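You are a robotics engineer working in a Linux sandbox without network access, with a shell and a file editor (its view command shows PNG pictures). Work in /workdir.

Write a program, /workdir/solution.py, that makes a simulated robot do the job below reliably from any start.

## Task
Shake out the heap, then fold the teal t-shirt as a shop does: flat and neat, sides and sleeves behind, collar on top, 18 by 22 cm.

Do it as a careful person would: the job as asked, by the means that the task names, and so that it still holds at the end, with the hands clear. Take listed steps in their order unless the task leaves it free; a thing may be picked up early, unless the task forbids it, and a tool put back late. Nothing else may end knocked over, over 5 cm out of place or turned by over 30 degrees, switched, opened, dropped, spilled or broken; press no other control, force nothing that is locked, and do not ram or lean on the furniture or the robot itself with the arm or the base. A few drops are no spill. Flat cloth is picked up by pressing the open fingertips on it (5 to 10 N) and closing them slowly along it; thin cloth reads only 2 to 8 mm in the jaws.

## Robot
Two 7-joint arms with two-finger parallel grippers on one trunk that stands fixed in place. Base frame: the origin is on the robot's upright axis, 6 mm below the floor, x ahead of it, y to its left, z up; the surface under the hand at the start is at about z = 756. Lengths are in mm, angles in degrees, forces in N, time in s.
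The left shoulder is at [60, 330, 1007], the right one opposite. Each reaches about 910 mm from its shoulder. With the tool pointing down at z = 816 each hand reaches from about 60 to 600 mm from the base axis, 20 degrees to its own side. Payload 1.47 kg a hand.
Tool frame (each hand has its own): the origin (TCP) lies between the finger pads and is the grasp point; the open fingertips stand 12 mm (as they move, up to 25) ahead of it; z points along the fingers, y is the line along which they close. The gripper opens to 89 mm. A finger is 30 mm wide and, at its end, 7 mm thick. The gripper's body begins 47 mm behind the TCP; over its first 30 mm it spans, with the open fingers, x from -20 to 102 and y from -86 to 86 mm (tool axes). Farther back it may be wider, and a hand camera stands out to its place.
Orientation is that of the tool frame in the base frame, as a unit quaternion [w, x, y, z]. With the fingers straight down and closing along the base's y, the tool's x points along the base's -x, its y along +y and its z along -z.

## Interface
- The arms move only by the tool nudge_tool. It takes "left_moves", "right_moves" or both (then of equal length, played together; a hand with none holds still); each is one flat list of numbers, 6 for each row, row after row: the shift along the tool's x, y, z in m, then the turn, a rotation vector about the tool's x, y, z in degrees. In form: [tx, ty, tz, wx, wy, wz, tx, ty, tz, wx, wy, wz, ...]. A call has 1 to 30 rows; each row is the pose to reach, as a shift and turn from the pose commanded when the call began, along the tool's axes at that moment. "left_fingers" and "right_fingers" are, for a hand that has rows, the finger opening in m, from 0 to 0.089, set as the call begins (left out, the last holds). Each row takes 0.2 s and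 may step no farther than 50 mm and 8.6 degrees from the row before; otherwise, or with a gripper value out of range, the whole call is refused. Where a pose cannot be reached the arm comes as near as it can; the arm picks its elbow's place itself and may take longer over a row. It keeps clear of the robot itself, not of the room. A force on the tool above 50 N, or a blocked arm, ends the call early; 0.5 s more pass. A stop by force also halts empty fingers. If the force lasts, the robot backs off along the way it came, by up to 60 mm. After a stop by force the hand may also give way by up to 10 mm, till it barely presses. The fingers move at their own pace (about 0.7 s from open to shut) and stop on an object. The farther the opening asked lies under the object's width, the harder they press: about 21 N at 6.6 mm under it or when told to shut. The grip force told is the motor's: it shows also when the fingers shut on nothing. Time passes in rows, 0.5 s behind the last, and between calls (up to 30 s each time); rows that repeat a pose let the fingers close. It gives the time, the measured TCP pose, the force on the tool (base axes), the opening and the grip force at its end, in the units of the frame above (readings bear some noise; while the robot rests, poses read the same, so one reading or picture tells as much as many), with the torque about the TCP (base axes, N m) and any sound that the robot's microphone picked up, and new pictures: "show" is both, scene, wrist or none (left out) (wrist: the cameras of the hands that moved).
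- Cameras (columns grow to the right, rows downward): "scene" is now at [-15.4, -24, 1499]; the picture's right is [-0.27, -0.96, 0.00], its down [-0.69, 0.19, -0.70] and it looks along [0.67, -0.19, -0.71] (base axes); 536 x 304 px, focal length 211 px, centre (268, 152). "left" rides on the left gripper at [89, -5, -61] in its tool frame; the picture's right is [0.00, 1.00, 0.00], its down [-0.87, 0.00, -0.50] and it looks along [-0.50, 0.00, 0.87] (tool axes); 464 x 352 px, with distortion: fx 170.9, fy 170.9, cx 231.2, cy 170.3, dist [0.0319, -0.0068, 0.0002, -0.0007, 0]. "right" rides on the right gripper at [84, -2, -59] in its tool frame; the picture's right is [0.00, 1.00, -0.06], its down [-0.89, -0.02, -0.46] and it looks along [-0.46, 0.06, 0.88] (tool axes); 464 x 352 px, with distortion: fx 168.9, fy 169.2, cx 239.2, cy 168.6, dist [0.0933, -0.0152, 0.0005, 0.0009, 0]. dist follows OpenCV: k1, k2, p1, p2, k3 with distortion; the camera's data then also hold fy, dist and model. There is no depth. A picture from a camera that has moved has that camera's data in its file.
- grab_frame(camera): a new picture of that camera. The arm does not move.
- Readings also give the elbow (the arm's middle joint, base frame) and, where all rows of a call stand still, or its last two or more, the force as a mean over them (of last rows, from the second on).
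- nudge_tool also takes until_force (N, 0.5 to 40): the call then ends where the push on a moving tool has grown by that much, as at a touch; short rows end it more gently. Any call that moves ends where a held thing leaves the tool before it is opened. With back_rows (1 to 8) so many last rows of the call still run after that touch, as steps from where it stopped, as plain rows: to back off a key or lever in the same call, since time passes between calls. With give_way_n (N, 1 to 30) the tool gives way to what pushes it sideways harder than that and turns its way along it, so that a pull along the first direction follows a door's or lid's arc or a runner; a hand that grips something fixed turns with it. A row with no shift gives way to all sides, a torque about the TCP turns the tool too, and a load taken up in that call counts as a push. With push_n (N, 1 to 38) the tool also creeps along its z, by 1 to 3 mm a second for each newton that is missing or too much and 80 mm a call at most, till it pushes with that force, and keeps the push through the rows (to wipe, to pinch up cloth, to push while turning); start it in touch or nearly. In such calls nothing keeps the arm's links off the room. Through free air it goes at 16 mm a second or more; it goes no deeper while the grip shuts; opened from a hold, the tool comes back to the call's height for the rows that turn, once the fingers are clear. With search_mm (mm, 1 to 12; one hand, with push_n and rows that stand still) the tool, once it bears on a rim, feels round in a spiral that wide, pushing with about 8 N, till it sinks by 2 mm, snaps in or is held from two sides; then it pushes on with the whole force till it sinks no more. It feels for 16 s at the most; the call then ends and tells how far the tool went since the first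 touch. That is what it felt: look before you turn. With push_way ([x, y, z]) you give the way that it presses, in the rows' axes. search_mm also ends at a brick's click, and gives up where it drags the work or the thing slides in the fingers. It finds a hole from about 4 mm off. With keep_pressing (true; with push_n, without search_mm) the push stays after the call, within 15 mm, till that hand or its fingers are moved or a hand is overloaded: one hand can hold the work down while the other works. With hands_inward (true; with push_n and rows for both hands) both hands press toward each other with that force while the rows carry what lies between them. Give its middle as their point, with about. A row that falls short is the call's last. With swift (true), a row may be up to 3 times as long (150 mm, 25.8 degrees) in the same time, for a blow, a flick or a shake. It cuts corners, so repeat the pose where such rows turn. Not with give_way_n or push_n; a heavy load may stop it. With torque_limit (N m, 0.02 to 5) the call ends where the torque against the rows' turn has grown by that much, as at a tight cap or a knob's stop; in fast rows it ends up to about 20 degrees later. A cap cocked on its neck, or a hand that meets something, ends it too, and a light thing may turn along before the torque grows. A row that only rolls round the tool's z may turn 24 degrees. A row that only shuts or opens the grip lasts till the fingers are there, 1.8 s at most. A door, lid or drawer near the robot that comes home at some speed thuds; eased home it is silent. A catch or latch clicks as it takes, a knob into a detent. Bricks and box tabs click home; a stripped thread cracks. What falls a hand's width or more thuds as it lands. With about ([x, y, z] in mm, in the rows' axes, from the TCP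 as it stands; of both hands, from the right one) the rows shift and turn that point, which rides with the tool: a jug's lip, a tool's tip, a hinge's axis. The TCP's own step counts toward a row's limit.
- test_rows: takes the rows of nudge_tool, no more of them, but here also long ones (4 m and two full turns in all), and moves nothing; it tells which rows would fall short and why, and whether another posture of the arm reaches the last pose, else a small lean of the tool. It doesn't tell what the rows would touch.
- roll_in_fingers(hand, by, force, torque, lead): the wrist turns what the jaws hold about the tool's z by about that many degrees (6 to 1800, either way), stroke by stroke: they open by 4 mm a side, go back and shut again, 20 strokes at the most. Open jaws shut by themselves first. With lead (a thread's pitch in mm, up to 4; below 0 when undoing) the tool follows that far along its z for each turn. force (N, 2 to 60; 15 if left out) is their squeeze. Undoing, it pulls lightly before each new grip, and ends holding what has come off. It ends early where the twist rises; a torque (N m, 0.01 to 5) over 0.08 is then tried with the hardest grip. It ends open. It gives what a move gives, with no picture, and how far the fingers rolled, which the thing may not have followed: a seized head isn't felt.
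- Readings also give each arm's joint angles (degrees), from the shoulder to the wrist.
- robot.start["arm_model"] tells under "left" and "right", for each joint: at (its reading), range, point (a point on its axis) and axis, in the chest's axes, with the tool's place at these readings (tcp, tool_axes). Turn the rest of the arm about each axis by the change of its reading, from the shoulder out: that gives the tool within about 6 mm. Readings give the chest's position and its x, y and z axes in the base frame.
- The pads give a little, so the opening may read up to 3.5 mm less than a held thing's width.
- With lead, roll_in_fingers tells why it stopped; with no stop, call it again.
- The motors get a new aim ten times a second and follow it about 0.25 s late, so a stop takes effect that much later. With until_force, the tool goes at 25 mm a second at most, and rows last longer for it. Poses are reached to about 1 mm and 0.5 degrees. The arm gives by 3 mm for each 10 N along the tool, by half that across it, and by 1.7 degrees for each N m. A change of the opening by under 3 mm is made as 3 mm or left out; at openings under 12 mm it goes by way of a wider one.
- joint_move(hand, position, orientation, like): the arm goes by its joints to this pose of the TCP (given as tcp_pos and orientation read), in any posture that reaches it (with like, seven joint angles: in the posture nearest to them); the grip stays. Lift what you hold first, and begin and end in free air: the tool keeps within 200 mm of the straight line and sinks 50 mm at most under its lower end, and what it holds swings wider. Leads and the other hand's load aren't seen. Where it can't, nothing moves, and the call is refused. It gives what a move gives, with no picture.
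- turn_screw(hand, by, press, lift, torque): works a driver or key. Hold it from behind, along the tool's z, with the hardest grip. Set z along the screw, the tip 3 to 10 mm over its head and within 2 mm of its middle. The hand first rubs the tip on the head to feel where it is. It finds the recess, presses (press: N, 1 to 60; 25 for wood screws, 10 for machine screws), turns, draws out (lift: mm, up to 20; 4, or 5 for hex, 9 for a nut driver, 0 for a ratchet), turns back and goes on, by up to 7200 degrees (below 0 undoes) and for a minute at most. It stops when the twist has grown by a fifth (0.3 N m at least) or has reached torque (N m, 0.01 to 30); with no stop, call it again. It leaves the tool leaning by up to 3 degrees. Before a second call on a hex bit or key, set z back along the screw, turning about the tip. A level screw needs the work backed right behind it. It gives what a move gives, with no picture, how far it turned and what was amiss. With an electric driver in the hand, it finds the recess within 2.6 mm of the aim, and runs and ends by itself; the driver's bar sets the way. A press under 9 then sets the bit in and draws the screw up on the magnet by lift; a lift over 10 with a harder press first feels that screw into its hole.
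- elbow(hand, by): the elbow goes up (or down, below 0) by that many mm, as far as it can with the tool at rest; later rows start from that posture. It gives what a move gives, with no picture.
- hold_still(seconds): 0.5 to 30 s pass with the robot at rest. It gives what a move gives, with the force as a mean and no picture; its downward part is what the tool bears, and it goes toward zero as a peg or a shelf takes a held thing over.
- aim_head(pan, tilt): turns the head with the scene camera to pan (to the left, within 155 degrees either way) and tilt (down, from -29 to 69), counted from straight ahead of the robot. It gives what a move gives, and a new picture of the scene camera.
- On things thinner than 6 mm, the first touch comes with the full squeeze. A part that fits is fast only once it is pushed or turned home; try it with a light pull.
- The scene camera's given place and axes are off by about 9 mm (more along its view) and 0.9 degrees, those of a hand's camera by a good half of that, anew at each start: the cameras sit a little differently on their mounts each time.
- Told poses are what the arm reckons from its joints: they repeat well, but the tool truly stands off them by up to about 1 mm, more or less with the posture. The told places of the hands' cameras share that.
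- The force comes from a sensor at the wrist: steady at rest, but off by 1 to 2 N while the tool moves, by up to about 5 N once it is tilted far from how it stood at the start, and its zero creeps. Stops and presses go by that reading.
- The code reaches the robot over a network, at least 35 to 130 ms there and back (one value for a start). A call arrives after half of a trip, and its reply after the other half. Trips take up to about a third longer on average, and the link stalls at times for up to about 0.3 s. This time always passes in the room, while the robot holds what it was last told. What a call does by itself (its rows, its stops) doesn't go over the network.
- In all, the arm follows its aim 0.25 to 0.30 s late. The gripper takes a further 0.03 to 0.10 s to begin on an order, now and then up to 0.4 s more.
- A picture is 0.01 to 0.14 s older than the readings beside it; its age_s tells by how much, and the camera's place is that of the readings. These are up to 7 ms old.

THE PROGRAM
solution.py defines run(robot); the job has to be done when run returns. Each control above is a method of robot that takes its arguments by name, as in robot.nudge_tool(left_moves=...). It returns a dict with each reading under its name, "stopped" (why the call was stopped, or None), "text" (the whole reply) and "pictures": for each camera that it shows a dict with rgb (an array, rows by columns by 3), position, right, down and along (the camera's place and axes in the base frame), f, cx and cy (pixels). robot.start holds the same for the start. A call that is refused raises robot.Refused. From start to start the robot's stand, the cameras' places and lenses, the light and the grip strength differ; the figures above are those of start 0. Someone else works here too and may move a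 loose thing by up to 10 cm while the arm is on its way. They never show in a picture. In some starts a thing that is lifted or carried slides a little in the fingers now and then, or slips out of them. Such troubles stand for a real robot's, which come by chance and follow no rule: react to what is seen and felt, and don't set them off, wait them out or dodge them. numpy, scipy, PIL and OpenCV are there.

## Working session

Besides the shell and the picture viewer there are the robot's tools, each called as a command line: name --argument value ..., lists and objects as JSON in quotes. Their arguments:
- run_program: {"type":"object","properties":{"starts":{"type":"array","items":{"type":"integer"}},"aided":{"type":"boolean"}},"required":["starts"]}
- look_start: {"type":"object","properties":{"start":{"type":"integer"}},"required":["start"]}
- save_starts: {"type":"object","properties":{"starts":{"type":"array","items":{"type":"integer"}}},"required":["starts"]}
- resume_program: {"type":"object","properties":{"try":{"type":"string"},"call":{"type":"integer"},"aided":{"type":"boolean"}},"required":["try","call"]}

Start 0 reads:
clock: 0.0
left_tcp_pos: [362.2, 148.9, 1091.2]
left_orientation: [0.001, 0.0, 1.0, 0.001]
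left_wrist_force: [0.0, 0.0, 0.0]
left_ft_torque: [0.0, 0.0, 0.0]
left_width: 88.7
left_finger_force: 0.1
left_joint angles: [63.3, -27.3, -24.5, 119.8, -11.1, 85.5, -137.8]
left_elbow: [37.9, 422.1, 1289.1]
right_tcp_pos: [350.2, -174.9, 1110.0]
right_orientation: [0.0, 0.0, 1.0, 0.0]
right_wrist_force: [0.0, 0.0, 0.0]
right_ft_torque: [0.0, 0.0, 0.0]
right_width: 88.7
right_finger_force: 0.1
right_joint angles: [61.0, -31.4, -23.1, 119.6, -11.8, 89.8, -139.0]
right_elbow: [24.0, -438.0, 1282.1]
chest position: [0.1, -0.0, 1006.9]
chest axes: [[1.0, 0.0, 0.0], [0.0, 1.0, 0.0], [0.0, 0.0, 1.0]]
head pan, tilt: [-15.5, 45.6]
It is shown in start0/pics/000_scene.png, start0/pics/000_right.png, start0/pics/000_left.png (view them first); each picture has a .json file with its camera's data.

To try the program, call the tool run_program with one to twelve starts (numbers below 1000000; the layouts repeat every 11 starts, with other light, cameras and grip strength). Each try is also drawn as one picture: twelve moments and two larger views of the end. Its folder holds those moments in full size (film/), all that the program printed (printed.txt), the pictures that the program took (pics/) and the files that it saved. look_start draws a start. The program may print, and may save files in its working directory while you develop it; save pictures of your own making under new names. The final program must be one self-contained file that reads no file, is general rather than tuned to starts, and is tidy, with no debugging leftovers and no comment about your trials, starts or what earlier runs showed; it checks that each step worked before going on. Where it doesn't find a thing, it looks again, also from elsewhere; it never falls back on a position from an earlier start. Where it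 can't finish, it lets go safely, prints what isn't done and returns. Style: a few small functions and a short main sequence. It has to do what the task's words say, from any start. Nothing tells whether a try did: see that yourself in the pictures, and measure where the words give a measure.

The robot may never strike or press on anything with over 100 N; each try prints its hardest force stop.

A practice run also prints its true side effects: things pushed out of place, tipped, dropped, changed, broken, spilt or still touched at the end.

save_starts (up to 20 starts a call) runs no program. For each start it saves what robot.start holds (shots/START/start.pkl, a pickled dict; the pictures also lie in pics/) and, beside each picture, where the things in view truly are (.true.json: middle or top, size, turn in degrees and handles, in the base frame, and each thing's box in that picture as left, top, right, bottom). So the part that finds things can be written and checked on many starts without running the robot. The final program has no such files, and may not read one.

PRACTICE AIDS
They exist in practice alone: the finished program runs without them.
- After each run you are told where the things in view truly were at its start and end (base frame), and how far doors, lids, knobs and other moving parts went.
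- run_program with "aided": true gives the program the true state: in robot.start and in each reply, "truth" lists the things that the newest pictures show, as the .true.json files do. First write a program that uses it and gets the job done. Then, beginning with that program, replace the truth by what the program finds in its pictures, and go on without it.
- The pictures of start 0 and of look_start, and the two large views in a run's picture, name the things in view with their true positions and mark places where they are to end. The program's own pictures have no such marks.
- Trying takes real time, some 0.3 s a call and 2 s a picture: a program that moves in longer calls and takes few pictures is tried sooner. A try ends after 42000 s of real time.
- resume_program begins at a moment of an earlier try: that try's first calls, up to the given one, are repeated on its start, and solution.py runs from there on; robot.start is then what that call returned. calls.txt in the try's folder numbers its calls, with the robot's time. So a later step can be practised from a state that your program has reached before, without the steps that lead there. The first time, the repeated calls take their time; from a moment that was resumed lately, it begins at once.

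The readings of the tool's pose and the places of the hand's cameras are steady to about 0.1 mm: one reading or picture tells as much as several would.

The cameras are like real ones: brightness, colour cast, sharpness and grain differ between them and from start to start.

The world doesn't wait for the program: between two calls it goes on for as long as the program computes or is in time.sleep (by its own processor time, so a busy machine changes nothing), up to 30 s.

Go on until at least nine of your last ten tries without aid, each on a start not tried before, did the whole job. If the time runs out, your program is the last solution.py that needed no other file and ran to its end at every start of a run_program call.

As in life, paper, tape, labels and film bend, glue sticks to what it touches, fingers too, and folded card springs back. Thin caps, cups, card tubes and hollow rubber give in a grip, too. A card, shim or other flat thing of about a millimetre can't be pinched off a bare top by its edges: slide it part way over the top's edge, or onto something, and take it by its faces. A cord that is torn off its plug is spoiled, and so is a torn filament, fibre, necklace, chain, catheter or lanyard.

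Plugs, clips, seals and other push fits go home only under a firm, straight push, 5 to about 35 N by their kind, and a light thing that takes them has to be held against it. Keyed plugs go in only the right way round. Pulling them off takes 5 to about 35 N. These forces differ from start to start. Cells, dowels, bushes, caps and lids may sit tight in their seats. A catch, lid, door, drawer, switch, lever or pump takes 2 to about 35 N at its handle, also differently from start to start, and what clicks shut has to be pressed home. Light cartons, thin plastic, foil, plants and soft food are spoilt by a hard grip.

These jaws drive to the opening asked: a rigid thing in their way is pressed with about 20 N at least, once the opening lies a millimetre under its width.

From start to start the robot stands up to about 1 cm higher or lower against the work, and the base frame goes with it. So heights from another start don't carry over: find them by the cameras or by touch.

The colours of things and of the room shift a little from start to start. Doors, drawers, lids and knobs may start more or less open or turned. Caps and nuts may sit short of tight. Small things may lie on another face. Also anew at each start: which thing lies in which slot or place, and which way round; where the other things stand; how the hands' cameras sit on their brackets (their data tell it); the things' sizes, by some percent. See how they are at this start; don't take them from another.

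```bash
cd /workdir; ls -laR . | head -50; cat start0/pics/*.json; nproc; free -g; python3 -c "import numpy, scipy, cv2, PIL; print(numpy.__version__, scipy.__version__, cv2.__version__, PIL.__version__)"; pip list 2>/dev/null
```

```text
.:
total 16
drwxr-xr-x  4 agent agent 4096 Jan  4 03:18 .
drwxr-xr-x 22 root  root  4096 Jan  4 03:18 ..
drwxr-xr-x  2 agent agent 4096 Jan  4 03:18 pics
drwxr-xr-x  3 agent agent 4096 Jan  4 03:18 start0

./pics:
total 8
drwxr-xr-x 2 agent agent 4096 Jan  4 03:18 .
drwxr-xr-x 4 agent agent 4096 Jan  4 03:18 ..

./start0:
total 12
drwxr-xr-x 3 agent agent 4096 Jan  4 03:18 .
drwxr-xr-x 4 agent agent 4096 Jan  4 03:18 ..
drwxr-xr-x 2 agent agent 4096 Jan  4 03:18 pics

./start0/pics:
total 744
drwxr-xr-x 2 agent agent   4096 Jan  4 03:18 .
drwxr-xr-x 3 agent agent   4096 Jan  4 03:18 ..
-rw-r--r-- 1 agent agent    271 Jan  1  1970 000_left.json
-rw-r--r-- 1 agent agent 246292 Jan  1  1970 000_left.png
-rw-r--r-- 1 agent agent    276 Jan  1  1970 000_right.json
-rw-r--r-- 1 agent agent 234572 Jan  1  1970 000_right.png
-rw-r--r-- 1 agent agent    195 Jan  1  1970 000_scene.json
-rw-r--r-- 1 agent agent 250917 Jan  1  1970 000_scene.png
{"position": [272.7, 145.2, 1151.6], "right": [-0.0024, 1.0, 0.0023], "down": [0.8653, 0.001, 0.5013], "along": [0.5013, 0.0032, -0.8653], "f": 170.9, "cx": 231.2, "cy": 170.3, "fy": 170.9, "dist": [0.0319, -0.0068, 0.0002, -0.0007, 0], "model": "radial", "age_s": 0.047}{"position": [266.2, -174.7, 1168.8], "right": [-0.0036, 0.9982, 0.0611], "down": [0.8862, -0.0251, 0.4626], "along": [0.4633, 0.0558, -0.8845], "f": 168.9, "cx": 239.2, "cy": 168.6, "fy": 169.2, "dist": [0.0933, -0.0152, 0.0005, 0.0009, 0], "model": "radial", "age_s": 0.015}{"position": [-15.4, -24.0, 1499.0], "right": [-0.2673, -0.9636, 0.0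], "down": [-0.6884, 0.191, -0.6997], "along": [0.6742, -0.187, -0.7144], "f": 211.1, "cx": 268.0, "cy": 152.0, "age_s": 0.038}2
               total        used        free      shared  buff/cache   available
Mem:               3           0           3           0           0           3
Swap:              0           0           0
2.3.5 1.16.1 4.12.0 12.3.0
```

View /workdir/start0/pics/000_scene.png

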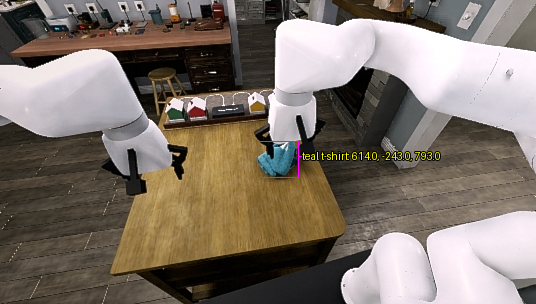

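View /workdir/start0/pics/000_right.png

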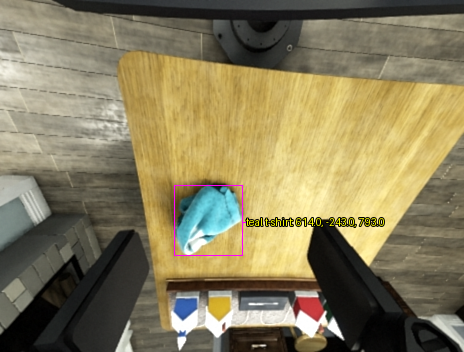

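View /workdir/start0/pics/000_left.png

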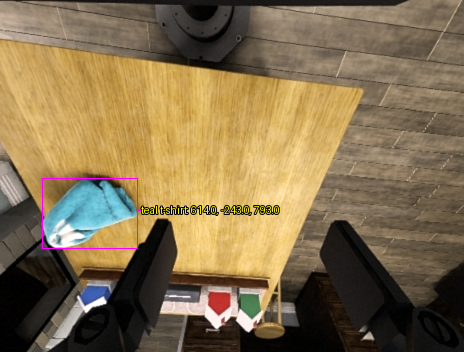

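save_starts --starts '[0,1,2,3,4,5,6,7,8,9,10,11,12,13,14,15,16,17,18,19]'

```text
shots/0: start.pkl, pics/000_scene.true.json, pics/000_right.true.json, pics/000_left.true.json
shots/1: start.pkl, pics/000_scene.true.json, pics/000_right.true.json, pics/000_left.true.json
shots/2: start.pkl, pics/000_scene.true.json, pics/000_right.true.json, pics/000_left.true.json
shots/3: start.pkl, pics/000_scene.true.json, pics/000_right.true.json, pics/000_left.true.json
shots/4: start.pkl, pics/000_scene.true.json, pics/000_right.true.json, pics/000_left.true.json
shots/5: start.pkl, pics/000_scene.true.json, pics/000_right.true.json, pics/000_left.true.json
shots/6: start.pkl, pics/000_scene.true.json, pics/000_right.true.json, pics/000_left.true.json
shots/7: start.pkl, pics/000_scene.true.json, pics/000_right.true.json, pics/000_left.true.json
shots/8: start.pkl, pics/000_scene.true.json, pics/000_right.true.json, pics/000_left.true.json
shots/9: start.pkl, pics/000_scene.true.json, pics/000_right.true.json, pics/000_left.true.json
shots/10: start.pkl, pics/000_scene.true.json, pics/000_right.true.json, pics/000_left.true.json
shots/11: start.pkl, pics/000_scene.true.json, pics/000_right.true.json, pics/000_left.true.json
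shots/12: start.pkl, pics/000_scene.true.json, pics/000_right.true.json, pics/000_left.true.json
shots/13: start.pkl, pics/000_scene.true.json, pics/000_right.true.json, pics/000_left.true.json
shots/14: start.pkl, pics/000_scene.true.json, pics/000_right.true.json, pics/000_left.true.json
shots/15: start.pkl, pics/000_scene.true.json, pics/000_right.true.json, pics/000_left.true.json
shots/16: start.pkl, pics/000_scene.true.json, pics/000_right.true.json, pics/000_left.true.json
shots/17: start.pkl, pics/000_scene.true.json, pics/000_right.true.json, pics/000_left.true.json
shots/18: start.pkl, pics/000_scene.true.json, pics/000_right.true.json, pics/000_left.true.json
shots/19: start.pkl, pics/000_scene.true.json, pics/000_right.true.json, pics/000_left.true.json
```

```bash
cd /workdir; ls -R shots/0; for i in $(seq 0 19); do cat shots/$i/pics/000_scene.true.json; echo; done; python3 -c "
import pickle
d=pickle.load(open('shots/0/start.pkl','rb'))
for k,v in d.items():
    if k!='pictures': print(k, repr(v))
for k,v in d['pictures'].items():
    print(k,{a:(b if a!='rgb' else b.shape) for a,b in v.items()})
"
mkdir -p dev; python3 -c "
import cv2, numpy as np
ims=[cv2.imread(f'shots/{i}/pics/000_scene.png') for i in range(12)]
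m=np.vstack([np.hstack(ims[i:i+3]) for i in range(0,12,3)])
cv2.imwrite('dev/m.png',m)
"
```

```text
shots/0:
pics
start.pkl

shots/0/pics:
000_left.json
000_left.png
000_left.true.json
000_right.json
000_right.png
000_right.true.json
000_scene.json
000_scene.png
000_scene.true.json
{"time_s": 0.0, "things": [{"name": "teal t-shirt", "centre": [614.0, -243.0, 793.0], "corners": [[527.0, -181.0, 777.0], [603.0, -326.0, 757.0], [698.0, -307.0, 798.0], [657.0, -146.0, 761.0]], "top_z": 875.0, "own_corners": [[540.0, -202.0, 757.0], [579.0, -228.0, 758.0], [669.0, -261.0, 757.0], [576.0, -170.0, 757.0]], "lies_open": 0.17, "neck": [630.0, -207.0, 757.0], "box": [257, 141, 298, 177]}]}
{"time_s": 0.0, "things": [{"name": "teal t-shirt", "centre": [576.0, -271.0, 787.0], "corners": [[479.0, -213.0, 755.0], [608.0, -391.0, 757.0], [672.0, -328.0, 777.0], [515.0, -166.0, 758.0]], "top_z": 869.0, "own_corners": [[495.0, -270.0, 755.0], [567.0, -265.0, 755.0], [610.0, -376.0, 755.0], [528.0, -190.0, 755.0]], "lies_open": 0.2, "neck": [659.0, -303.0, 757.0], "box": [269, 129, 306, 166]}]}
{"time_s": 0.0, "things": [{"name": "teal t-shirt", "centre": [616.0, -117.0, 785.0], "corners": [[508.0, -82.0, 754.0], [674.0, -226.0, 755.0], [721.0, -150.0, 775.0], [532.0, -28.0, 756.0]], "top_z": 867.0, "own_corners": [[536.0, -133.0, 753.0], [606.0, -112.0, 753.0], [673.0, -211.0, 753.0], [550.0, -49.0, 753.0]], "lies_open": 0.2, "neck": [703.0, -129.0, 755.0], "box": [240, 137, 279, 177]}]}
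{"time_s": 0.0, "things": [{"name": "teal t-shirt", "centre": [616.0, -201.0, 790.0], "corners": [[519.0, -141.0, 758.0], [648.0, -321.0, 760.0], [711.0, -257.0, 780.0], [555.0, -95.0, 761.0]], "top_z": 872.0, "own_corners": [[535.0, -198.0, 758.0], [607.0, -194.0, 758.0], [650.0, -306.0, 758.0], [568.0, -119.0, 758.0]], "lies_open": 0.2, "neck": [698.0, -233.0, 760.0], "box": [253, 135, 301, 181]}]}
{"time_s": 0.0, "things": [{"name": "teal t-shirt", "centre": [600.0, -184.0, 792.0], "corners": [[496.0, -137.0, 760.0], [646.0, -299.0, 762.0], [701.0, -229.0, 782.0], [527.0, -86.0, 763.0]], "top_z": 874.0, "own_corners": [[519.0, -192.0, 760.0], [590.0, -179.0, 760.0], [646.0, -284.0, 760.0], [542.0, -109.0, 760.0]], "lies_open": 0.2, "neck": [685.0, -206.0, 762.0], "box": [255, 139, 292, 177]}]}
{"time_s": 0.0, "things": [{"name": "teal t-shirt", "centre": [609.0, -190.0, 780.0], "corners": [[506.0, -150.0, 770.0], [687.0, -285.0, 751.0], [715.0, -233.0, 748.0], [559.0, -77.0, 750.0]], "top_z": 861.0, "own_corners": [[690.0, -179.0, 748.0], [619.0, -195.0, 748.0], [559.0, -92.0, 748.0], [670.0, -263.0, 748.0]], "lies_open": 0.2, "neck": [523.0, -172.0, 750.0], "box": [253, 135, 292, 174]}]}
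{"time_s": 0.0, "things": [{"name": "teal t-shirt", "centre": [602.0, -182.0, 780.0], "corners": [[499.0, -143.0, 769.0], [680.0, -276.0, 750.0], [708.0, -224.0, 748.0], [550.0, -69.0, 750.0]], "top_z": 861.0, "own_corners": [[682.0, -170.0, 748.0], [612.0, -187.0, 748.0], [551.0, -84.0, 748.0], [663.0, -254.0, 748.0]], "lies_open": 0.2, "neck": [516.0, -164.0, 750.0], "box": [252, 144, 294, 182]}]}
{"time_s": 0.0, "things": [{"name": "teal t-shirt", "centre": [602.0, -129.0, 782.0], "corners": [[495.0, -92.0, 751.0], [659.0, -240.0, 752.0], [708.0, -164.0, 772.0], [521.0, -39.0, 753.0]], "top_z": 864.0, "own_corners": [[523.0, -144.0, 751.0], [592.0, -125.0, 751.0], [658.0, -225.0, 750.0], [539.0, -60.0, 750.0]], "lies_open": 0.2, "neck": [690.0, -143.0, 752.0], "box": [259, 126, 310, 177]}]}
{"time_s": 0.0, "things": [{"name": "teal t-shirt", "centre": [572.0, -233.0, 788.0], "corners": [[473.0, -181.0, 778.0], [638.0, -335.0, 759.0], [671.0, -287.0, 757.0], [533.0, -115.0, 758.0]], "top_z": 870.0, "own_corners": [[653.0, -230.0, 756.0], [581.0, -239.0, 756.0], [532.0, -130.0, 756.0], [624.0, -311.0, 756.0]], "lies_open": 0.2, "neck": [488.0, -205.0, 758.0], "box": [244, 138, 291, 185]}]}
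{"time_s": 0.0, "things": [{"name": "teal t-shirt", "centre": [561.0, -248.0, 780.0], "corners": [[464.0, -194.0, 769.0], [625.0, -352.0, 751.0], [659.0, -305.0, 748.0], [526.0, -129.0, 750.0]], "top_z": 861.0, "own_corners": [[642.0, -248.0, 748.0], [570.0, -255.0, 748.0], [524.0, -144.0, 748.0], [611.0, -328.0, 748.0]], "lies_open": 0.2, "neck": [478.0, -218.0, 750.0], "box": [304, 181, 358, 228]}]}
{"time_s": 0.0, "things": [{"name": "teal t-shirt", "centre": [593.0, -212.0, 785.0], "corners": [[491.0, -161.0, 753.0], [635.0, -329.0, 755.0], [693.0, -260.0, 775.0], [523.0, -112.0, 756.0]], "top_z": 867.0, "own_corners": [[512.0, -217.0, 753.0], [584.0, -206.0, 753.0], [636.0, -314.0, 753.0], [538.0, -135.0, 753.0]], "lies_open": 0.2, "neck": [678.0, -237.0, 755.0], "box": [228, 146, 276, 195]}]}
{"time_s": 0.0, "things": [{"name": "teal t-shirt", "centre": [615.0, -243.0, 793.0], "corners": [[527.0, -181.0, 777.0], [603.0, -326.0, 757.0], [698.0, -307.0, 798.0], [657.0, -145.0, 761.0]], "top_z": 875.0, "own_corners": [[541.0, -202.0, 757.0], [579.0, -228.0, 758.0], [669.0, -261.0, 757.0], [576.0, -170.0, 757.0]], "lies_open": 0.17, "neck": [630.0, -207.0, 757.0], "box": [201, 157, 245, 198]}]}
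{"time_s": 0.0, "things": [{"name": "teal t-shirt", "centre": [576.0, -271.0, 787.0], "corners": [[479.0, -213.0, 755.0], [608.0, -391.0, 757.0], [672.0, -328.0, 777.0], [515.0, -166.0, 758.0]], "top_z": 869.0, "own_corners": [[495.0, -270.0, 755.0], [567.0, -265.0, 755.0], [610.0, -376.0, 755.0], [528.0, -190.0, 755.0]], "lies_open": 0.2, "neck": [659.0, -303.0, 757.0], "box": [265, 133, 303, 171]}]}
{"time_s": 0.0, "things": [{"name": "teal t-shirt", "centre": [616.0, -117.0, 785.0], "corners": [[508.0, -82.0, 754.0], [674.0, -226.0, 755.0], [721.0, -150.0, 775.0], [532.0, -28.0, 756.0]], "top_z": 867.0, "own_corners": [[536.0, -133.0, 753.0], [606.0, -112.0, 753.0], [673.0, -211.0, 753.0], [550.0, -49.0, 753.0]], "lies_open": 0.2, "neck": [703.0, -129.0, 755.0], "box": [253, 136, 292, 176]}]}
{"time_s": 0.0, "things": [{"name": "teal t-shirt", "centre": [616.0, -201.0, 790.0], "corners": [[519.0, -141.0, 758.0], [648.0, -321.0, 760.0], [711.0, -257.0, 780.0], [555.0, -95.0, 761.0]], "top_z": 872.0, "own_corners": [[535.0, -198.0, 758.0], [607.0, -194.0, 758.0], [650.0, -306.0, 758.0], [568.0, -119.0, 758.0]], "lies_open": 0.2, "neck": [698.0, -233.0, 760.0], "box": [271, 127, 315, 168]}]}
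{"time_s": 0.0, "things": [{"name": "teal t-shirt", "centre": [600.0, -184.0, 792.0], "corners": [[496.0, -137.0, 760.0], [646.0, -299.0, 762.0], [701.0, -229.0, 782.0], [527.0, -86.0, 763.0]], "top_z": 874.0, "own_corners": [[519.0, -192.0, 760.0], [590.0, -179.0, 760.0], [646.0, -284.0, 760.0], [542.0, -109.0, 760.0]], "lies_open": 0.2, "neck": [685.0, -206.0, 762.0], "box": [275, 179, 320, 224]}]}
{"time_s": 0.0, "things": [{"name": "teal t-shirt", "centre": [609.0, -190.0, 780.0], "corners": [[506.0, -150.0, 770.0], [687.0, -285.0, 751.0], [715.0, -233.0, 748.0], [559.0, -77.0, 750.0]], "top_z": 861.0, "own_corners": [[690.0, -179.0, 748.0], [619.0, -195.0, 748.0], [559.0, -92.0, 748.0], [670.0, -263.0, 748.0]], "lies_open": 0.2, "neck": [523.0, -172.0, 750.0], "box": [271, 128, 319, 174]}]}
{"time_s": 0.0, "things": [{"name": "teal t-shirt", "centre": [602.0, -182.0, 780.0], "corners": [[499.0, -143.0, 769.0], [680.0, -276.0, 750.0], [708.0, -224.0, 748.0], [550.0, -69.0, 750.0]], "top_z": 861.0, "own_corners": [[682.0, -170.0, 748.0], [612.0, -187.0, 748.0], [551.0, -84.0, 748.0], [663.0, -254.0, 748.0]], "lies_open": 0.2, "neck": [516.0, -164.0, 750.0], "box": [309, 182, 360, 227]}]}
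{"time_s": 0.0, "things": [{"name": "teal t-shirt", "centre": [602.0, -129.0, 782.0], "corners": [[495.0, -92.0, 751.0], [659.0, -240.0, 752.0], [708.0, -164.0, 772.0], [521.0, -39.0, 753.0]], "top_z": 864.0, "own_corners": [[523.0, -144.0, 751.0], [592.0, -125.0, 751.0], [658.0, -225.0, 750.0], [539.0, -60.0, 750.0]], "lies_open": 0.2, "neck": [690.0, -143.0, 752.0], "box": [272, 128, 321, 178]}]}
{"time_s": 0.0, "things": [{"name": "teal t-shirt", "centre": [572.0, -233.0, 788.0], "corners": [[473.0, -181.0, 778.0], [638.0, -335.0, 759.0], [671.0, -287.0, 757.0], [533.0, -115.0, 758.0]], "top_z": 870.0, "own_corners": [[653.0, -230.0, 756.0], [581.0, -239.0, 756.0], [532.0, -130.0, 756.0], [624.0, -311.0, 756.0]], "lies_open": 0.2, "neck": [488.0, -205.0, 758.0], "box": [273, 122, 313, 159]}]}
stopped None
text 'clock: 0.0\nleft_tcp_pos: [362.2, 148.9, 1091.2]\nleft_orientation: [0.001, 0.0, 1.0, 0.001]\nleft_wrist_force: [0.0, 0.0, 0.0]\nleft_ft_torque: [0.0, 0.0, 0.0]\nleft_width: 88.7\nleft_finger_force: 0.1\nleft_joint angles: [63.3, -27.3, -24.5, 119.8, -11.1, 85.5, -137.8]\nleft_elbow: [37.9, 422.1, 1289.1]\nright_tcp_pos: [350.2, -174.9, 1110.0]\nright_orientation: [0.0, 0.0, 1.0, 0.0]\nright_wrist_force: [0.0, 0.0, 0.0]\nright_ft_torque: [0.0, 0.0, 0.0]\nright_width: 88.7\nright_finger_force: 0.1\nright_joint angles: [61.0, -31.4, -23.1, 119.6, -11.8, 89.8, -139.0]\nright_elbow: [24.0, -438.0, 1282.1]\nchest position: [0.1, -0.0, 1006.9]\nchest axes: [[1.0, 0.0, 0.0], [0.0, 1.0, 0.0], [0.0, 0.0, 1.0]]\nhead pan, tilt: [-15.5, 45.6]'
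clock 0.0
left_tcp_pos [362.2, 148.9, 1091.2]
left_orientation [0.001, 0.0, 1.0, 0.001]
left_wrist_force [0.0, 0.0, 0.0]
left_ft_torque [0.0, 0.0, 0.0]
left_width 88.7
left_finger_force 0.1
left_joint angles [63.3, -27.3, -24.5, 119.8, -11.1, 85.5, -137.8]
left_elbow [37.9, 422.1, 1289.1]
right_tcp_pos [350.2, -174.9, 1110.0]
right_orientation [0.0, 0.0, 1.0, 0.0]
right_wrist_force [0.0, 0.0, 0.0]
right_ft_torque [0.0, 0.0, 0.0]
right_width 88.7
right_finger_force 0.1
right_joint angles [61.0, -31.4, -23.1, 119.6, -11.8, 89.8, -139.0]
right_elbow [24.0, -438.0, 1282.1]
chest position [0.1, -0.0, 1006.9]
chest axes [[1.0, 0.0, 0.0], [0.0, 1.0, 0.0], [0.0, 0.0, 1.0]]
head pan, tilt [-15.5, 45.6]
arm_model {'left': {'at': [63.28, -27.31, -24.46, 119.8, -11.1, 85.45, -137.85], 'range': [[-175.0, 175.0], [-116.0, 118.0], [-175.0, 175.0], [-3.0, 181.0], [-175.0, 175.0], [-95.0, 178.0], [-175.0, 175.0]], 'point': [[60.0, 330.0, 0.0], [60.0, 330.0, 0.0], [-0.4, 450.1, 260.3], [38.1, 421.9, 282.3], [305.6, 199.7, 331.0], [305.6, 199.7, 331.0], [362.0, 148.8, 234.0]], 'axis': [[0.0, 0.0, -1.0], [0.8932, 0.4496, 0.0], [0.2063, -0.4098, -0.8885], [0.6477, 0.7379, -0.19], [-0.739, 0.669, 0.0792], [0.6713, 0.7412, 0.002], [-0.0014, -0.0014, 1.0]], 'slides': [False, False, False, False, False, False, False], 'tcp': [362.2, 149.0, 84.2], 'tool_axes': [[-1.0, 0.0002, -0.0014], [0.0002, 1.0, 0.0014], [0.0014, 0.0014, -1.0]]}, 'right': {'at': [60.96, -31.44, -23.12, 119.57, -11.83, 89.8, -139.04], 'range': [[-175.0, 175.0], [-116.0, 118.0], [-175.0, 175.0], [-3.0, 181.0], [-175.0, 175.0], [-95.0, 178.0], [-175.0, 175.0]], 'point': [[60.0, -330.0, 0.0], [60.0, -330.0, 0.0], [-14.2, -463.6, 250.0], [23.8, -437.6, 275.2], [293.0, -224.7, 349.7], [293.0, -224.7, 349.7], [350.3, -174.9, 252.7]],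 'axis': [[0.0, 0.0, 1.0], [-0.8743, 0.4854, 0.0], [-0.2532, -0.4561, 0.8532], [-0.6415, 0.7393, 0.2048], [0.7548, 0.656, -0.0038], [-0.656, 0.7548, -0.0002], [-0.0002, -0.0004, -1.0]], 'slides': [False, False, False, False, False, False, False], 'tcp': [350.3, -175.0, 102.9], 'tool_axes': [[-1.0, -0.0005, 0.0002], [-0.0005, 1.0, -0.0004], [-0.0002, -0.0004, -1.0]]}}
scene {'position': array([ -15.4,  -24. , 1499. ]), 'right': array([-0.2673, -0.9636,  0.    ]), 'down': array([-0.6884,  0.191 , -0.6997]), 'along': array([ 0.6742, -0.187 , -0.7144]), 'f': 211.1, 'cx': 268.0, 'cy': 152.0, 'age_s': 0.038, 'rgb': (304, 536, 3)}
right {'position': array([ 266.2, -174.7, 1168.8]), 'right': array([-0.0036,  0.9982,  0.0611]), 'down': array([ 0.8862, -0.0251,  0.4626]), 'along': array([ 0.4633,  0.0558, -0.8845]), 'f': 168.9, 'cx': 239.2, 'cy': 168.6, 'fy': 169.2, 'dist': array([ 0.0933, -0.0152,  0.0005,  0.0009,  0.    ]), 'model': 'radial', 'age_s': 0.015, 'rgb': (352, 464, 3)}
left {'position': array([ 272.7,  145.2, 1151.6]), 'right': array([-0.0024,  1.    ,  0.0023]), 'down': array([0.8653, 0.001 , 0.5013]), 'along': array([ 0.5013,  0.0032, -0.8653]), 'f': 170.9, 'cx': 231.2, 'cy': 170.3, 'fy': 170.9, 'dist': array([ 0.0319, -0.0068,  0.0002, -0.0007,  0.    ]), 'model': 'radial', 'age_s': 0.047, 'rgb': (352, 464, 3)}
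```

View /workdir/dev/m.png

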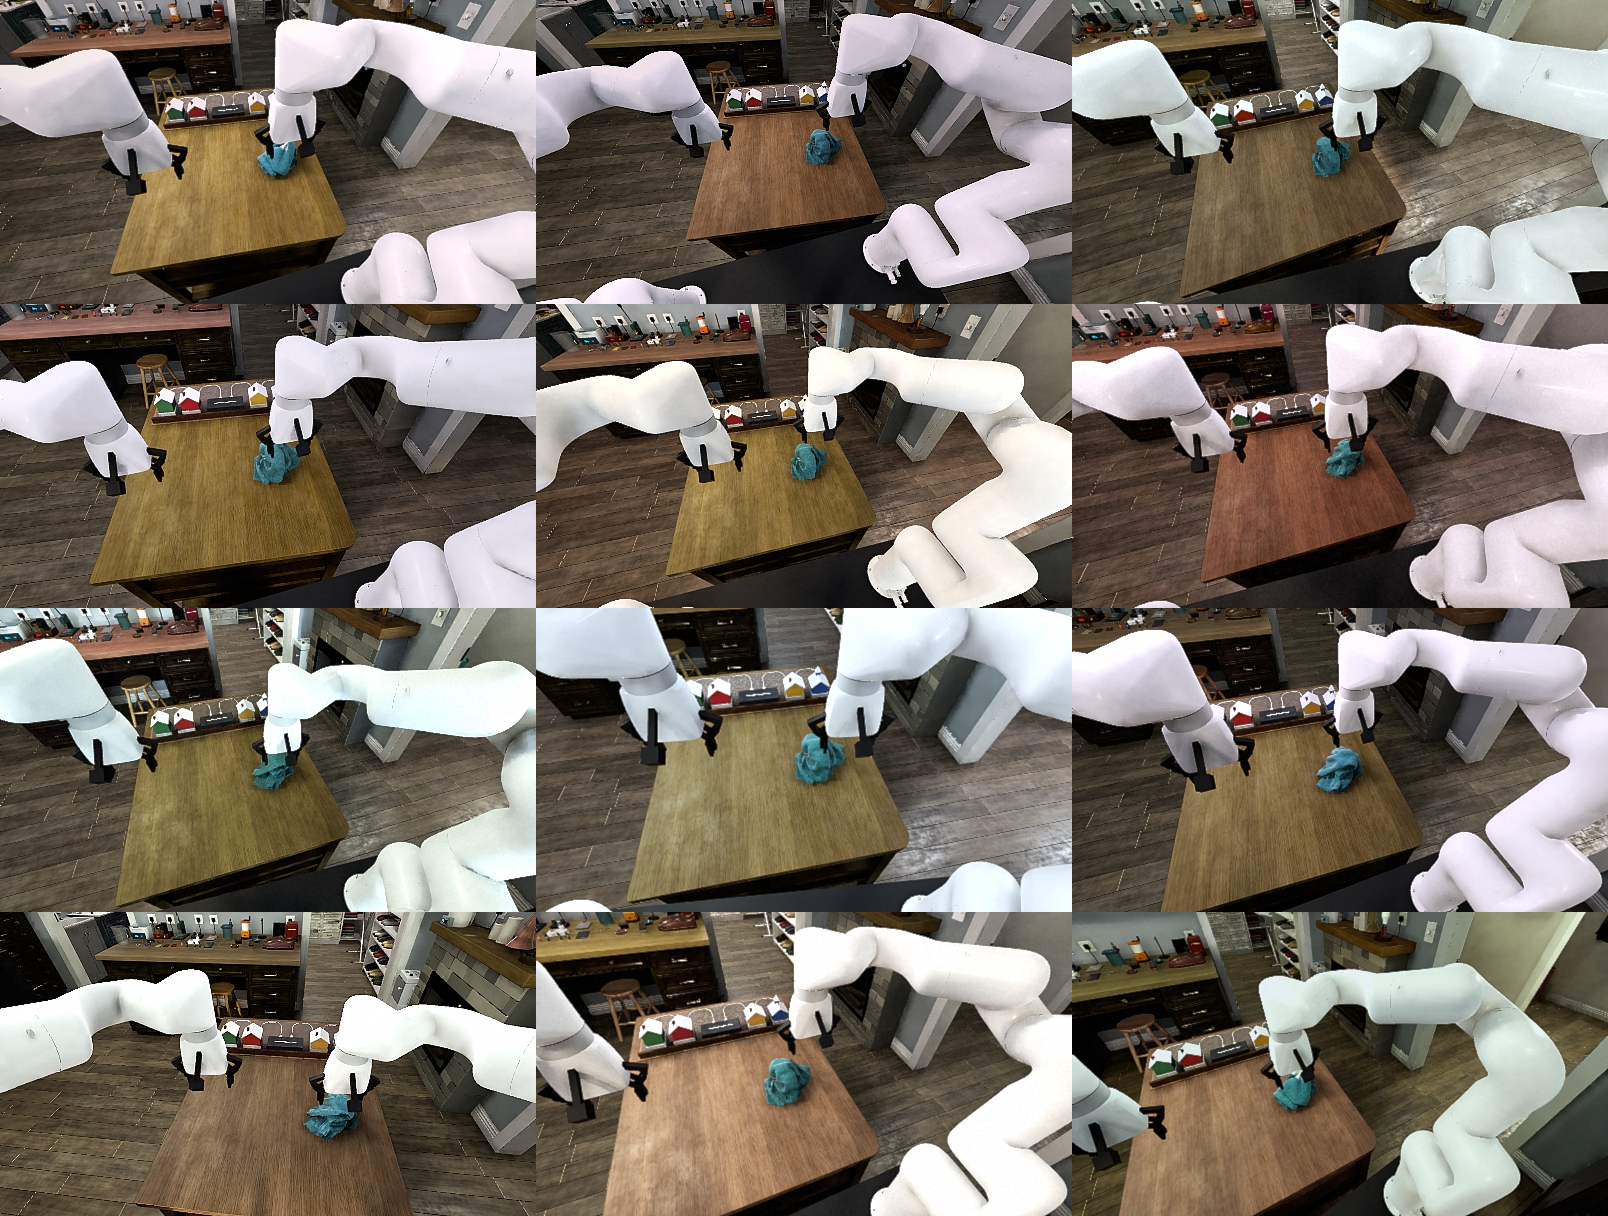

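```bash
cd /workdir; python3 -c "
import cv2, numpy as np, json, pickle
ims=[]
for i in range(12):
    im=cv2.imread(f'shots/{i}/pics/000_right.png')
    t=json.load(open(f'shots/{i}/pics/000_right.true.json'))
    b=t['things'][0]['box']
    cx,cy=(b[0]+b[2])//2,(b[1]+b[3])//2
    im=cv2.copyMakeBorder(im,60,60,60,60,0)
    c=im[cy:cy+120,cx:cx+120]
    ims.append(cv2.resize(c,(400,400),interpolation=cv2.INTER_CUBIC))
m=np.vstack([np.hstack(ims[i:i+4]) for i in range(0,12,4)])
cv2.imwrite('dev/m.png',m)
for i in range(20):
    d=pickle.load(open(f'shots/{i}/start.pkl','rb'))
    print(i,d['left_tcp_pos'],d['right_tcp_pos'],d['left_orientation'],d['right_orientation'],d['head pan, tilt'],d['chest position'])
    for k,v in d['pictures'].items():
        print('   ',k,v['rgb'].shape,v['f'],v['cx'],v['cy'],v.get('dist'),v.get('model'),v['position'])
"
```

```text
0 [362.2, 148.9, 1091.2] [350.2, -174.9, 1110.0] [0.001, 0.0, 1.0, 0.001] [0.0, 0.0, 1.0, 0.0] [-15.5, 45.6] [0.1, -0.0, 1006.9]
    scene (304, 536, 3) 211.1 268.0 152.0 None None [ -15.4  -24.  1499. ]
    right (352, 464, 3) 168.9 239.2 168.6 [ 0.0933 -0.0152  0.0005  0.0009  0.    ] radial [ 266.2 -174.7 1168.8]
    left (352, 464, 3) 170.9 231.2 170.3 [ 0.0319 -0.0068  0.0002 -0.0007  0.    ] radial [ 272.7  145.2 1151.6]
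1 [432.0, 167.3, 1042.3] [390.4, -248.4, 1092.6] [0.0, 0.0, 1.0, 0.0] [-0.001, 0.0, 1.0, 0.0] [-13.7, 49.8] [0.1, 0.1, 1007.1]
    scene (304, 536, 3) 183.0 268.0 152.0 None None [ -19.   -20.3 1492.6]
    right (352, 464, 3) 186.1 218.6 165.4 [ 0.0635 -0.0052 -0.0021  0.0001  0.    ] radial [ 305.2 -245.6 1152.4]
    left (352, 464, 3) 193.9 223.9 180.5 [ 0.0593 -0.0036 -0.0001  0.001   0.    ] radial [ 344.1  171.4 1102. ]
2 [397.6, 237.2, 1081.1] [366.0, -139.6, 1098.2] [-0.001, 0.0, 1.0, 0.001] [0.0, 0.0, 1.0, 0.0] [-12.1, 48.5] [0.0, 0.1, 1006.9]
    scene (304, 536, 3) 202.9 268.0 152.0 None None [ -17.1  -18.2 1494.6]
    right (352, 464, 3) 175.2 218.1 169.4 [ 0.0595 -0.0066  0.0022  0.0008  0.    ] radial [ 275.1 -133.3 1157.1]
    left (352, 464, 3) 211.9 234.6 180.7 [ 0.0554 -0.0344  0.0004 -0.0016  0.    ] radial [ 303.6  236.4 1144.1]
3 [416.5, 202.0, 1030.6] [425.6, -181.7, 1027.7] [0.0, 0.0, 1.0, 0.0] [0.0, 0.0, 1.0, 0.0] [-14.3, 46.6] [-0.1, -0.1, 1007.1]
    scene (304, 536, 3) 242.6 268.0 152.0 None None [ -16.   -22.  1497.5]
    right (352, 464, 3) 203.5 218.1 172.4 [ 0.0365 -0.0132 -0.0012  0.0005  0.    ] radial [ 338.4 -177.  1090.3]
    left (352, 464, 3) 186.3 237.3 175.6 [ 0.1    -0.0304 -0.0011 -0.0003  0.    ] radial [ 326.6  202.6 1093.3]
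4 [369.3, 129.4, 1081.7] [467.6, -185.1, 1054.3] [0.0, 0.0, 1.0, 0.0] [0.0, 0.0, 1.0, -0.001] [-13.7, 47.4] [-0.1, -0.1, 1006.9]
    scene (304, 536, 3) 189.7 268.0 152.0 None None [ -16.5  -20.9 1496.4]
    right (352, 464, 3) 172.6 230.0 175.7 [ 0.0516 -0.0168 -0.0002 -0.0004  0.    ] radial [ 380.4 -181.  1113.5]
    left (352, 464, 3) 181.6 221.2 181.5 [ 0.0593 -0.0165  0.0004  0.0009  0.    ] radial [ 280.7  124.5 1143.2]
5 [409.7, 215.1, 1081.5] [372.3, -121.0, 1102.8] [0.0, 0.0, 1.0, 0.0] [0.0, 0.0, 1.0, 0.0] [-13.6, 47.7] [0.1, 0.0, 1007.0]
    scene (304, 536, 3) 200.4 268.0 152.0 None None [ -16.9  -20.7 1495.8]
    right (352, 464, 3) 199.4 228.0 170.8 [ 0.0518 -0.0009  0.0001 -0.0001  0.    ] radial [ 280.3 -114.5 1166.1]
    left (352, 464, 3) 159.7 220.2 176.0 [ 0.0765 -0.0156 -0.0001 -0.0008  0.    ] radial [ 316.3  209.8 1143.9]
6 [399.1, 234.8, 1104.3] [436.2, -155.5, 1013.4] [-0.001, -0.003, 1.0, 0.0] [0.0, 0.0, 1.0, 0.0] [-12.2, 47.5] [-0.1, -0.2, 1007.1]
    scene (304, 536, 3) 212.4 268.0 152.0 None None [ -16.1  -18.6 1496.1]
    right (352, 464, 3) 191.1 225.4 177.1 [ 0.0824 -0.0197 -0.0008 -0.0002  0.    ] radial [ 351.4 -154.9 1073.8]
    left (352, 464, 3) 193.3 231.7 183.9 [ 0.0815 -0.0155 -0.0014  0.0008  0.    ] radial [ 313.3  229.5 1166.8]
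7 [347.7, 180.7, 1115.1] [363.6, -144.5, 1082.8] [0.0, -0.001, 1.0, -0.001] [0.001, -0.001, 1.0, -0.001] [-5.7, 48.8] [0.1, -0.0, 1007.0]
    scene (304, 536, 3) 252.4 268.0 152.0 None None [ -15.9   -8.7 1494.2]
    right (352, 464, 3) 190.5 231.4 172.7 [ 0.0817 -0.0215  0.0003 -0.0004  0.    ] radial [ 274.  -144.2 1143.7]
    left (352, 464, 3) 180.5 220.4 175.3 [ 0.0751 -0.0296  0.0001 -0.0001  0.    ] radial [ 262.7  183.6 1175.1]
8 [375.7, 110.5, 1104.6] [456.2, -225.1, 1040.7] [-0.001, 0.0, 1.0, 0.0] [0.0, 0.001, 1.0, 0.002] [-18.9, 48.4] [-0.1, -0.1, 1007.0]
    scene (304, 536, 3) 236.3 268.0 152.0 None None [ -19.7  -28.2 1494.8]
    right (352, 464, 3) 186.9 228.8 171.7 [ 0.1    -0.0344  0.0003  0.0015  0.    ] radial [ 365.9 -226.8 1103.2]
    left (352, 464, 3) 181.0 239.3 173.7 [ 0.0904 -0.0309  0.0009 -0.0008  0.    ] radial [ 289.7  112.1 1166.2]
9 [438.8, 145.7, 1060.3] [421.3, -191.4, 1016.5] [-0.001, 0.001, 1.0, 0.0] [0.0, 0.0, 1.0, 0.0] [1.5, 40.9] [-0.1, -0.0, 1007.0]
    scene (304, 536, 3) 243.0 268.0 152.0 None None [  -8.     2.4 1506.6]
    right (352, 464, 3) 171.8 234.5 182.0 [ 0.0524 -0.017  -0.0002  0.0003  0.    ] radial [ 326.8 -186.6 1078.5]
    left (352, 464, 3) 184.6 237.2 182.4 [ 0.0468 -0.0061  0.0012  0.0005  0.    ] radial [ 351.8  142.3 1120. ]
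10 [411.8, 211.8, 1078.7] [450.9, -235.0, 1060.0] [0.0, -0.001, 1.0, 0.0] [0.0, 0.0, 1.0, -0.001] [-23.0, 44.5] [0.1, -0.1, 1007.0]
    scene (304, 536, 3) 244.7 268.0 152.0 None None [ -18.4  -35.6 1500.8]
    right (352, 464, 3) 205.4 227.4 170.3 [ 0.03   -0.018  -0.0013 -0.0006  0.    ] radial [ 360.6 -229.9 1123.7]
    left (352, 464, 3) 158.6 234.1 184.5 [ 0.0993 -0.0215 -0.0009 -0.      0.    ] radial [ 323.4  218.4 1143.7]
11 [446.4, 202.5, 1037.7] [424.9, -183.8, 1046.5] [0.0, 0.0, 1.0, 0.0] [0.0, 0.0, 1.0, 0.001] [-34.3, 42.8] [0.0, 0.1, 1007.0]
    scene (304, 536, 3) 219.7 268.0 152.0 None None [ -25.7  -52.2 1503.5]
    right (352, 464, 3) 179.1 231.5 174.2 [ 0.0799 -0.0147  0.0019  0.0009  0.    ] radial [ 334.3 -180.9 1106.3]
    left (352, 464, 3) 184.2 221.8 181.4 [ 0.0614 -0.0067 -0.      0.0027  0.    ] radial [ 356.3  208.8 1095.7]
12 [370.8, 126.2, 1100.1] [395.4, -239.5, 1086.9] [0.0, 0.0, 1.0, 0.0] [0.0, -0.001, 1.0, 0.0] [-15.1, 48.4] [0.0, 0.1, 1007.0]
    scene (304, 536, 3) 192.8 268.0 152.0 None None [ -18.1  -22.7 1494.8]
    right (352, 464, 3) 192.8 234.3 179.8 [ 0.0993 -0.0234  0.0002 -0.0005  0.    ] radial [ 303.1 -243.9 1145.1]
    left (352, 464, 3) 207.1 228.3 176.3 [ 0.0896 -0.0518  0.0018  0.0021  0.    ] radial [ 277.5  131.2 1161.8]
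13 [410.3, 214.2, 1092.4] [368.2, -132.3, 1118.1] [0.0, 0.0, 1.0, 0.0] [0.0, 0.0, 1.0, 0.0] [-7.2, 47.7] [0.1, -0.2, 1006.8]
    scene (304, 536, 3) 202.4 268.0 152.0 None None [ -15.   -11.  1495.8]
    right (352, 464, 3) 176.5 218.1 175.7 [ 0.0463 -0.0015  0.0028  0.0019  0.    ] radial [ 281.1 -134.  1180.6]
    left (352, 464, 3) 189.2 230.4 179.7 [ 0.0792 -0.0325  0.0007 -0.0004  0.    ] radial [ 317.   216.4 1155.2]
14 [373.7, 116.1, 1093.8] [359.4, -155.4, 1093.4] [0.001, 0.0, 1.0, 0.0] [0.0, 0.0, 1.0, 0.0] [-7.4, 48.9] [0.1, -0.1, 1007.0]
    scene (304, 536, 3) 213.0 268.0 152.0 None None [ -16.4  -11.1 1493.9]
    right (352, 464, 3) 187.0 228.6 176.8 [ 0.067  -0.     -0.      0.0014  0.    ] radial [ 273.1 -154.2 1154.4]
    left (352, 464, 3) 178.6 226.0 174.8 [ 0.0698 -0.0254 -0.0016 -0.0009  0.    ] radial [ 284.2  123.3 1156.8]
15 [426.5, 177.7, 1043.1] [413.0, -208.7, 1073.9] [-0.001, -0.001, 1.0, 0.001] [0.0, 0.0, 1.0, 0.0] [-7.0, 37.6] [-0.1, -0.1, 1007.1]
    scene (304, 536, 3) 224.5 268.0 152.0 None None [  -4.2  -12.  1510.7]
    right (352, 464, 3) 196.7 243.7 177.5 [ 0.0898 -0.0379 -0.0017  0.0014  0.    ] radial [ 321.1 -202.6 1138.5]
    left (352, 464, 3) 166.6 230.5 179.3 [ 0.063  -0.0166 -0.001  -0.0011  0.    ] radial [ 331.   176.1 1107.2]
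16 [403.3, 227.3, 1075.1] [427.7, -177.8, 1072.8] [0.0, -0.001, 1.0, 0.0] [0.001, -0.001, 1.0, -0.001] [-6.1, 49.0] [-0.0, 0.0, 1006.9]
    scene (304, 536, 3) 232.9 268.0 152.0 None None [ -16.2   -9.1 1493.8]
    right (352, 464, 3) 185.5 229.3 173.0 [ 0.04   -0.0081 -0.0007  0.0013  0.    ] radial [ 333.7 -173.5 1136.4]
    left (352, 464, 3) 167.3 237.7 176.4 [ 0.0696 -0.0211 -0.0006 -0.001   0.    ] radial [ 312.3  226.  1136.1]
17 [415.0, 205.7, 1045.5] [426.5, -179.5, 1032.9] [0.0, -0.001, 1.0, -0.001] [0.0, 0.0, 1.0, 0.0] [9.5, 40.1] [-0.1, 0.0, 1006.9]
    scene (304, 536, 3) 223.5 268.0 152.0 None None [  -8.6   15.7 1507.9]
    right (352, 464, 3) 169.6 241.3 172.9 [ 0.0798 -0.0239  0.0005  0.001   0.    ] radial [ 335.9 -183.4 1096.5]
    left (352, 464, 3) 206.5 225.3 168.7 [ 0.0504 -0.008  -0.0004  0.0004  0.    ] radial [ 329.1  205.2 1105.3]
18 [468.1, 257.6, 1024.5] [384.1, -76.2, 1113.3] [0.0, -0.001, 1.0, 0.0] [0.0, -0.001, 1.0, 0.0] [-2.6, 49.8] [-0.0, 0.0, 1006.9]
    scene (304, 536, 3) 247.0 268.0 152.0 None None [ -16.6   -3.9 1492.6]
    right (352, 464, 3) 176.3 235.4 186.6 [ 0.092  -0.0273 -0.001  -0.0015  0.    ] radial [ 297.   -78.5 1172.3]
    left (352, 464, 3) 192.5 227.5 165.4 [ 0.0816 -0.0277  0.001  -0.0019  0.    ] radial [ 372.3  258.2 1088. ]
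19 [355.9, 162.6, 1095.2] [362.9, -146.8, 1111.4] [0.0, 0.0, 1.0, -0.001] [0.0, 0.0, 1.0, 0.0] [-7.2, 51.6] [0.0, -0.0, 1007.1]
    scene (304, 536, 3) 190.8 268.0 152.0 None None [ -19.2  -10.5 1490. ]
    right (352, 464, 3) 165.4 218.1 183.3 [ 0.048  -0.0075 -0.0001  0.001   0.    ] radial [ 272.  -142.7 1175.4]
    left (352, 464, 3) 165.0 224.5 176.4 [ 0.0704 -0.0119 -0.0017  0.0003  0.    ] radial [ 264.4  164.2 1155.9]
```

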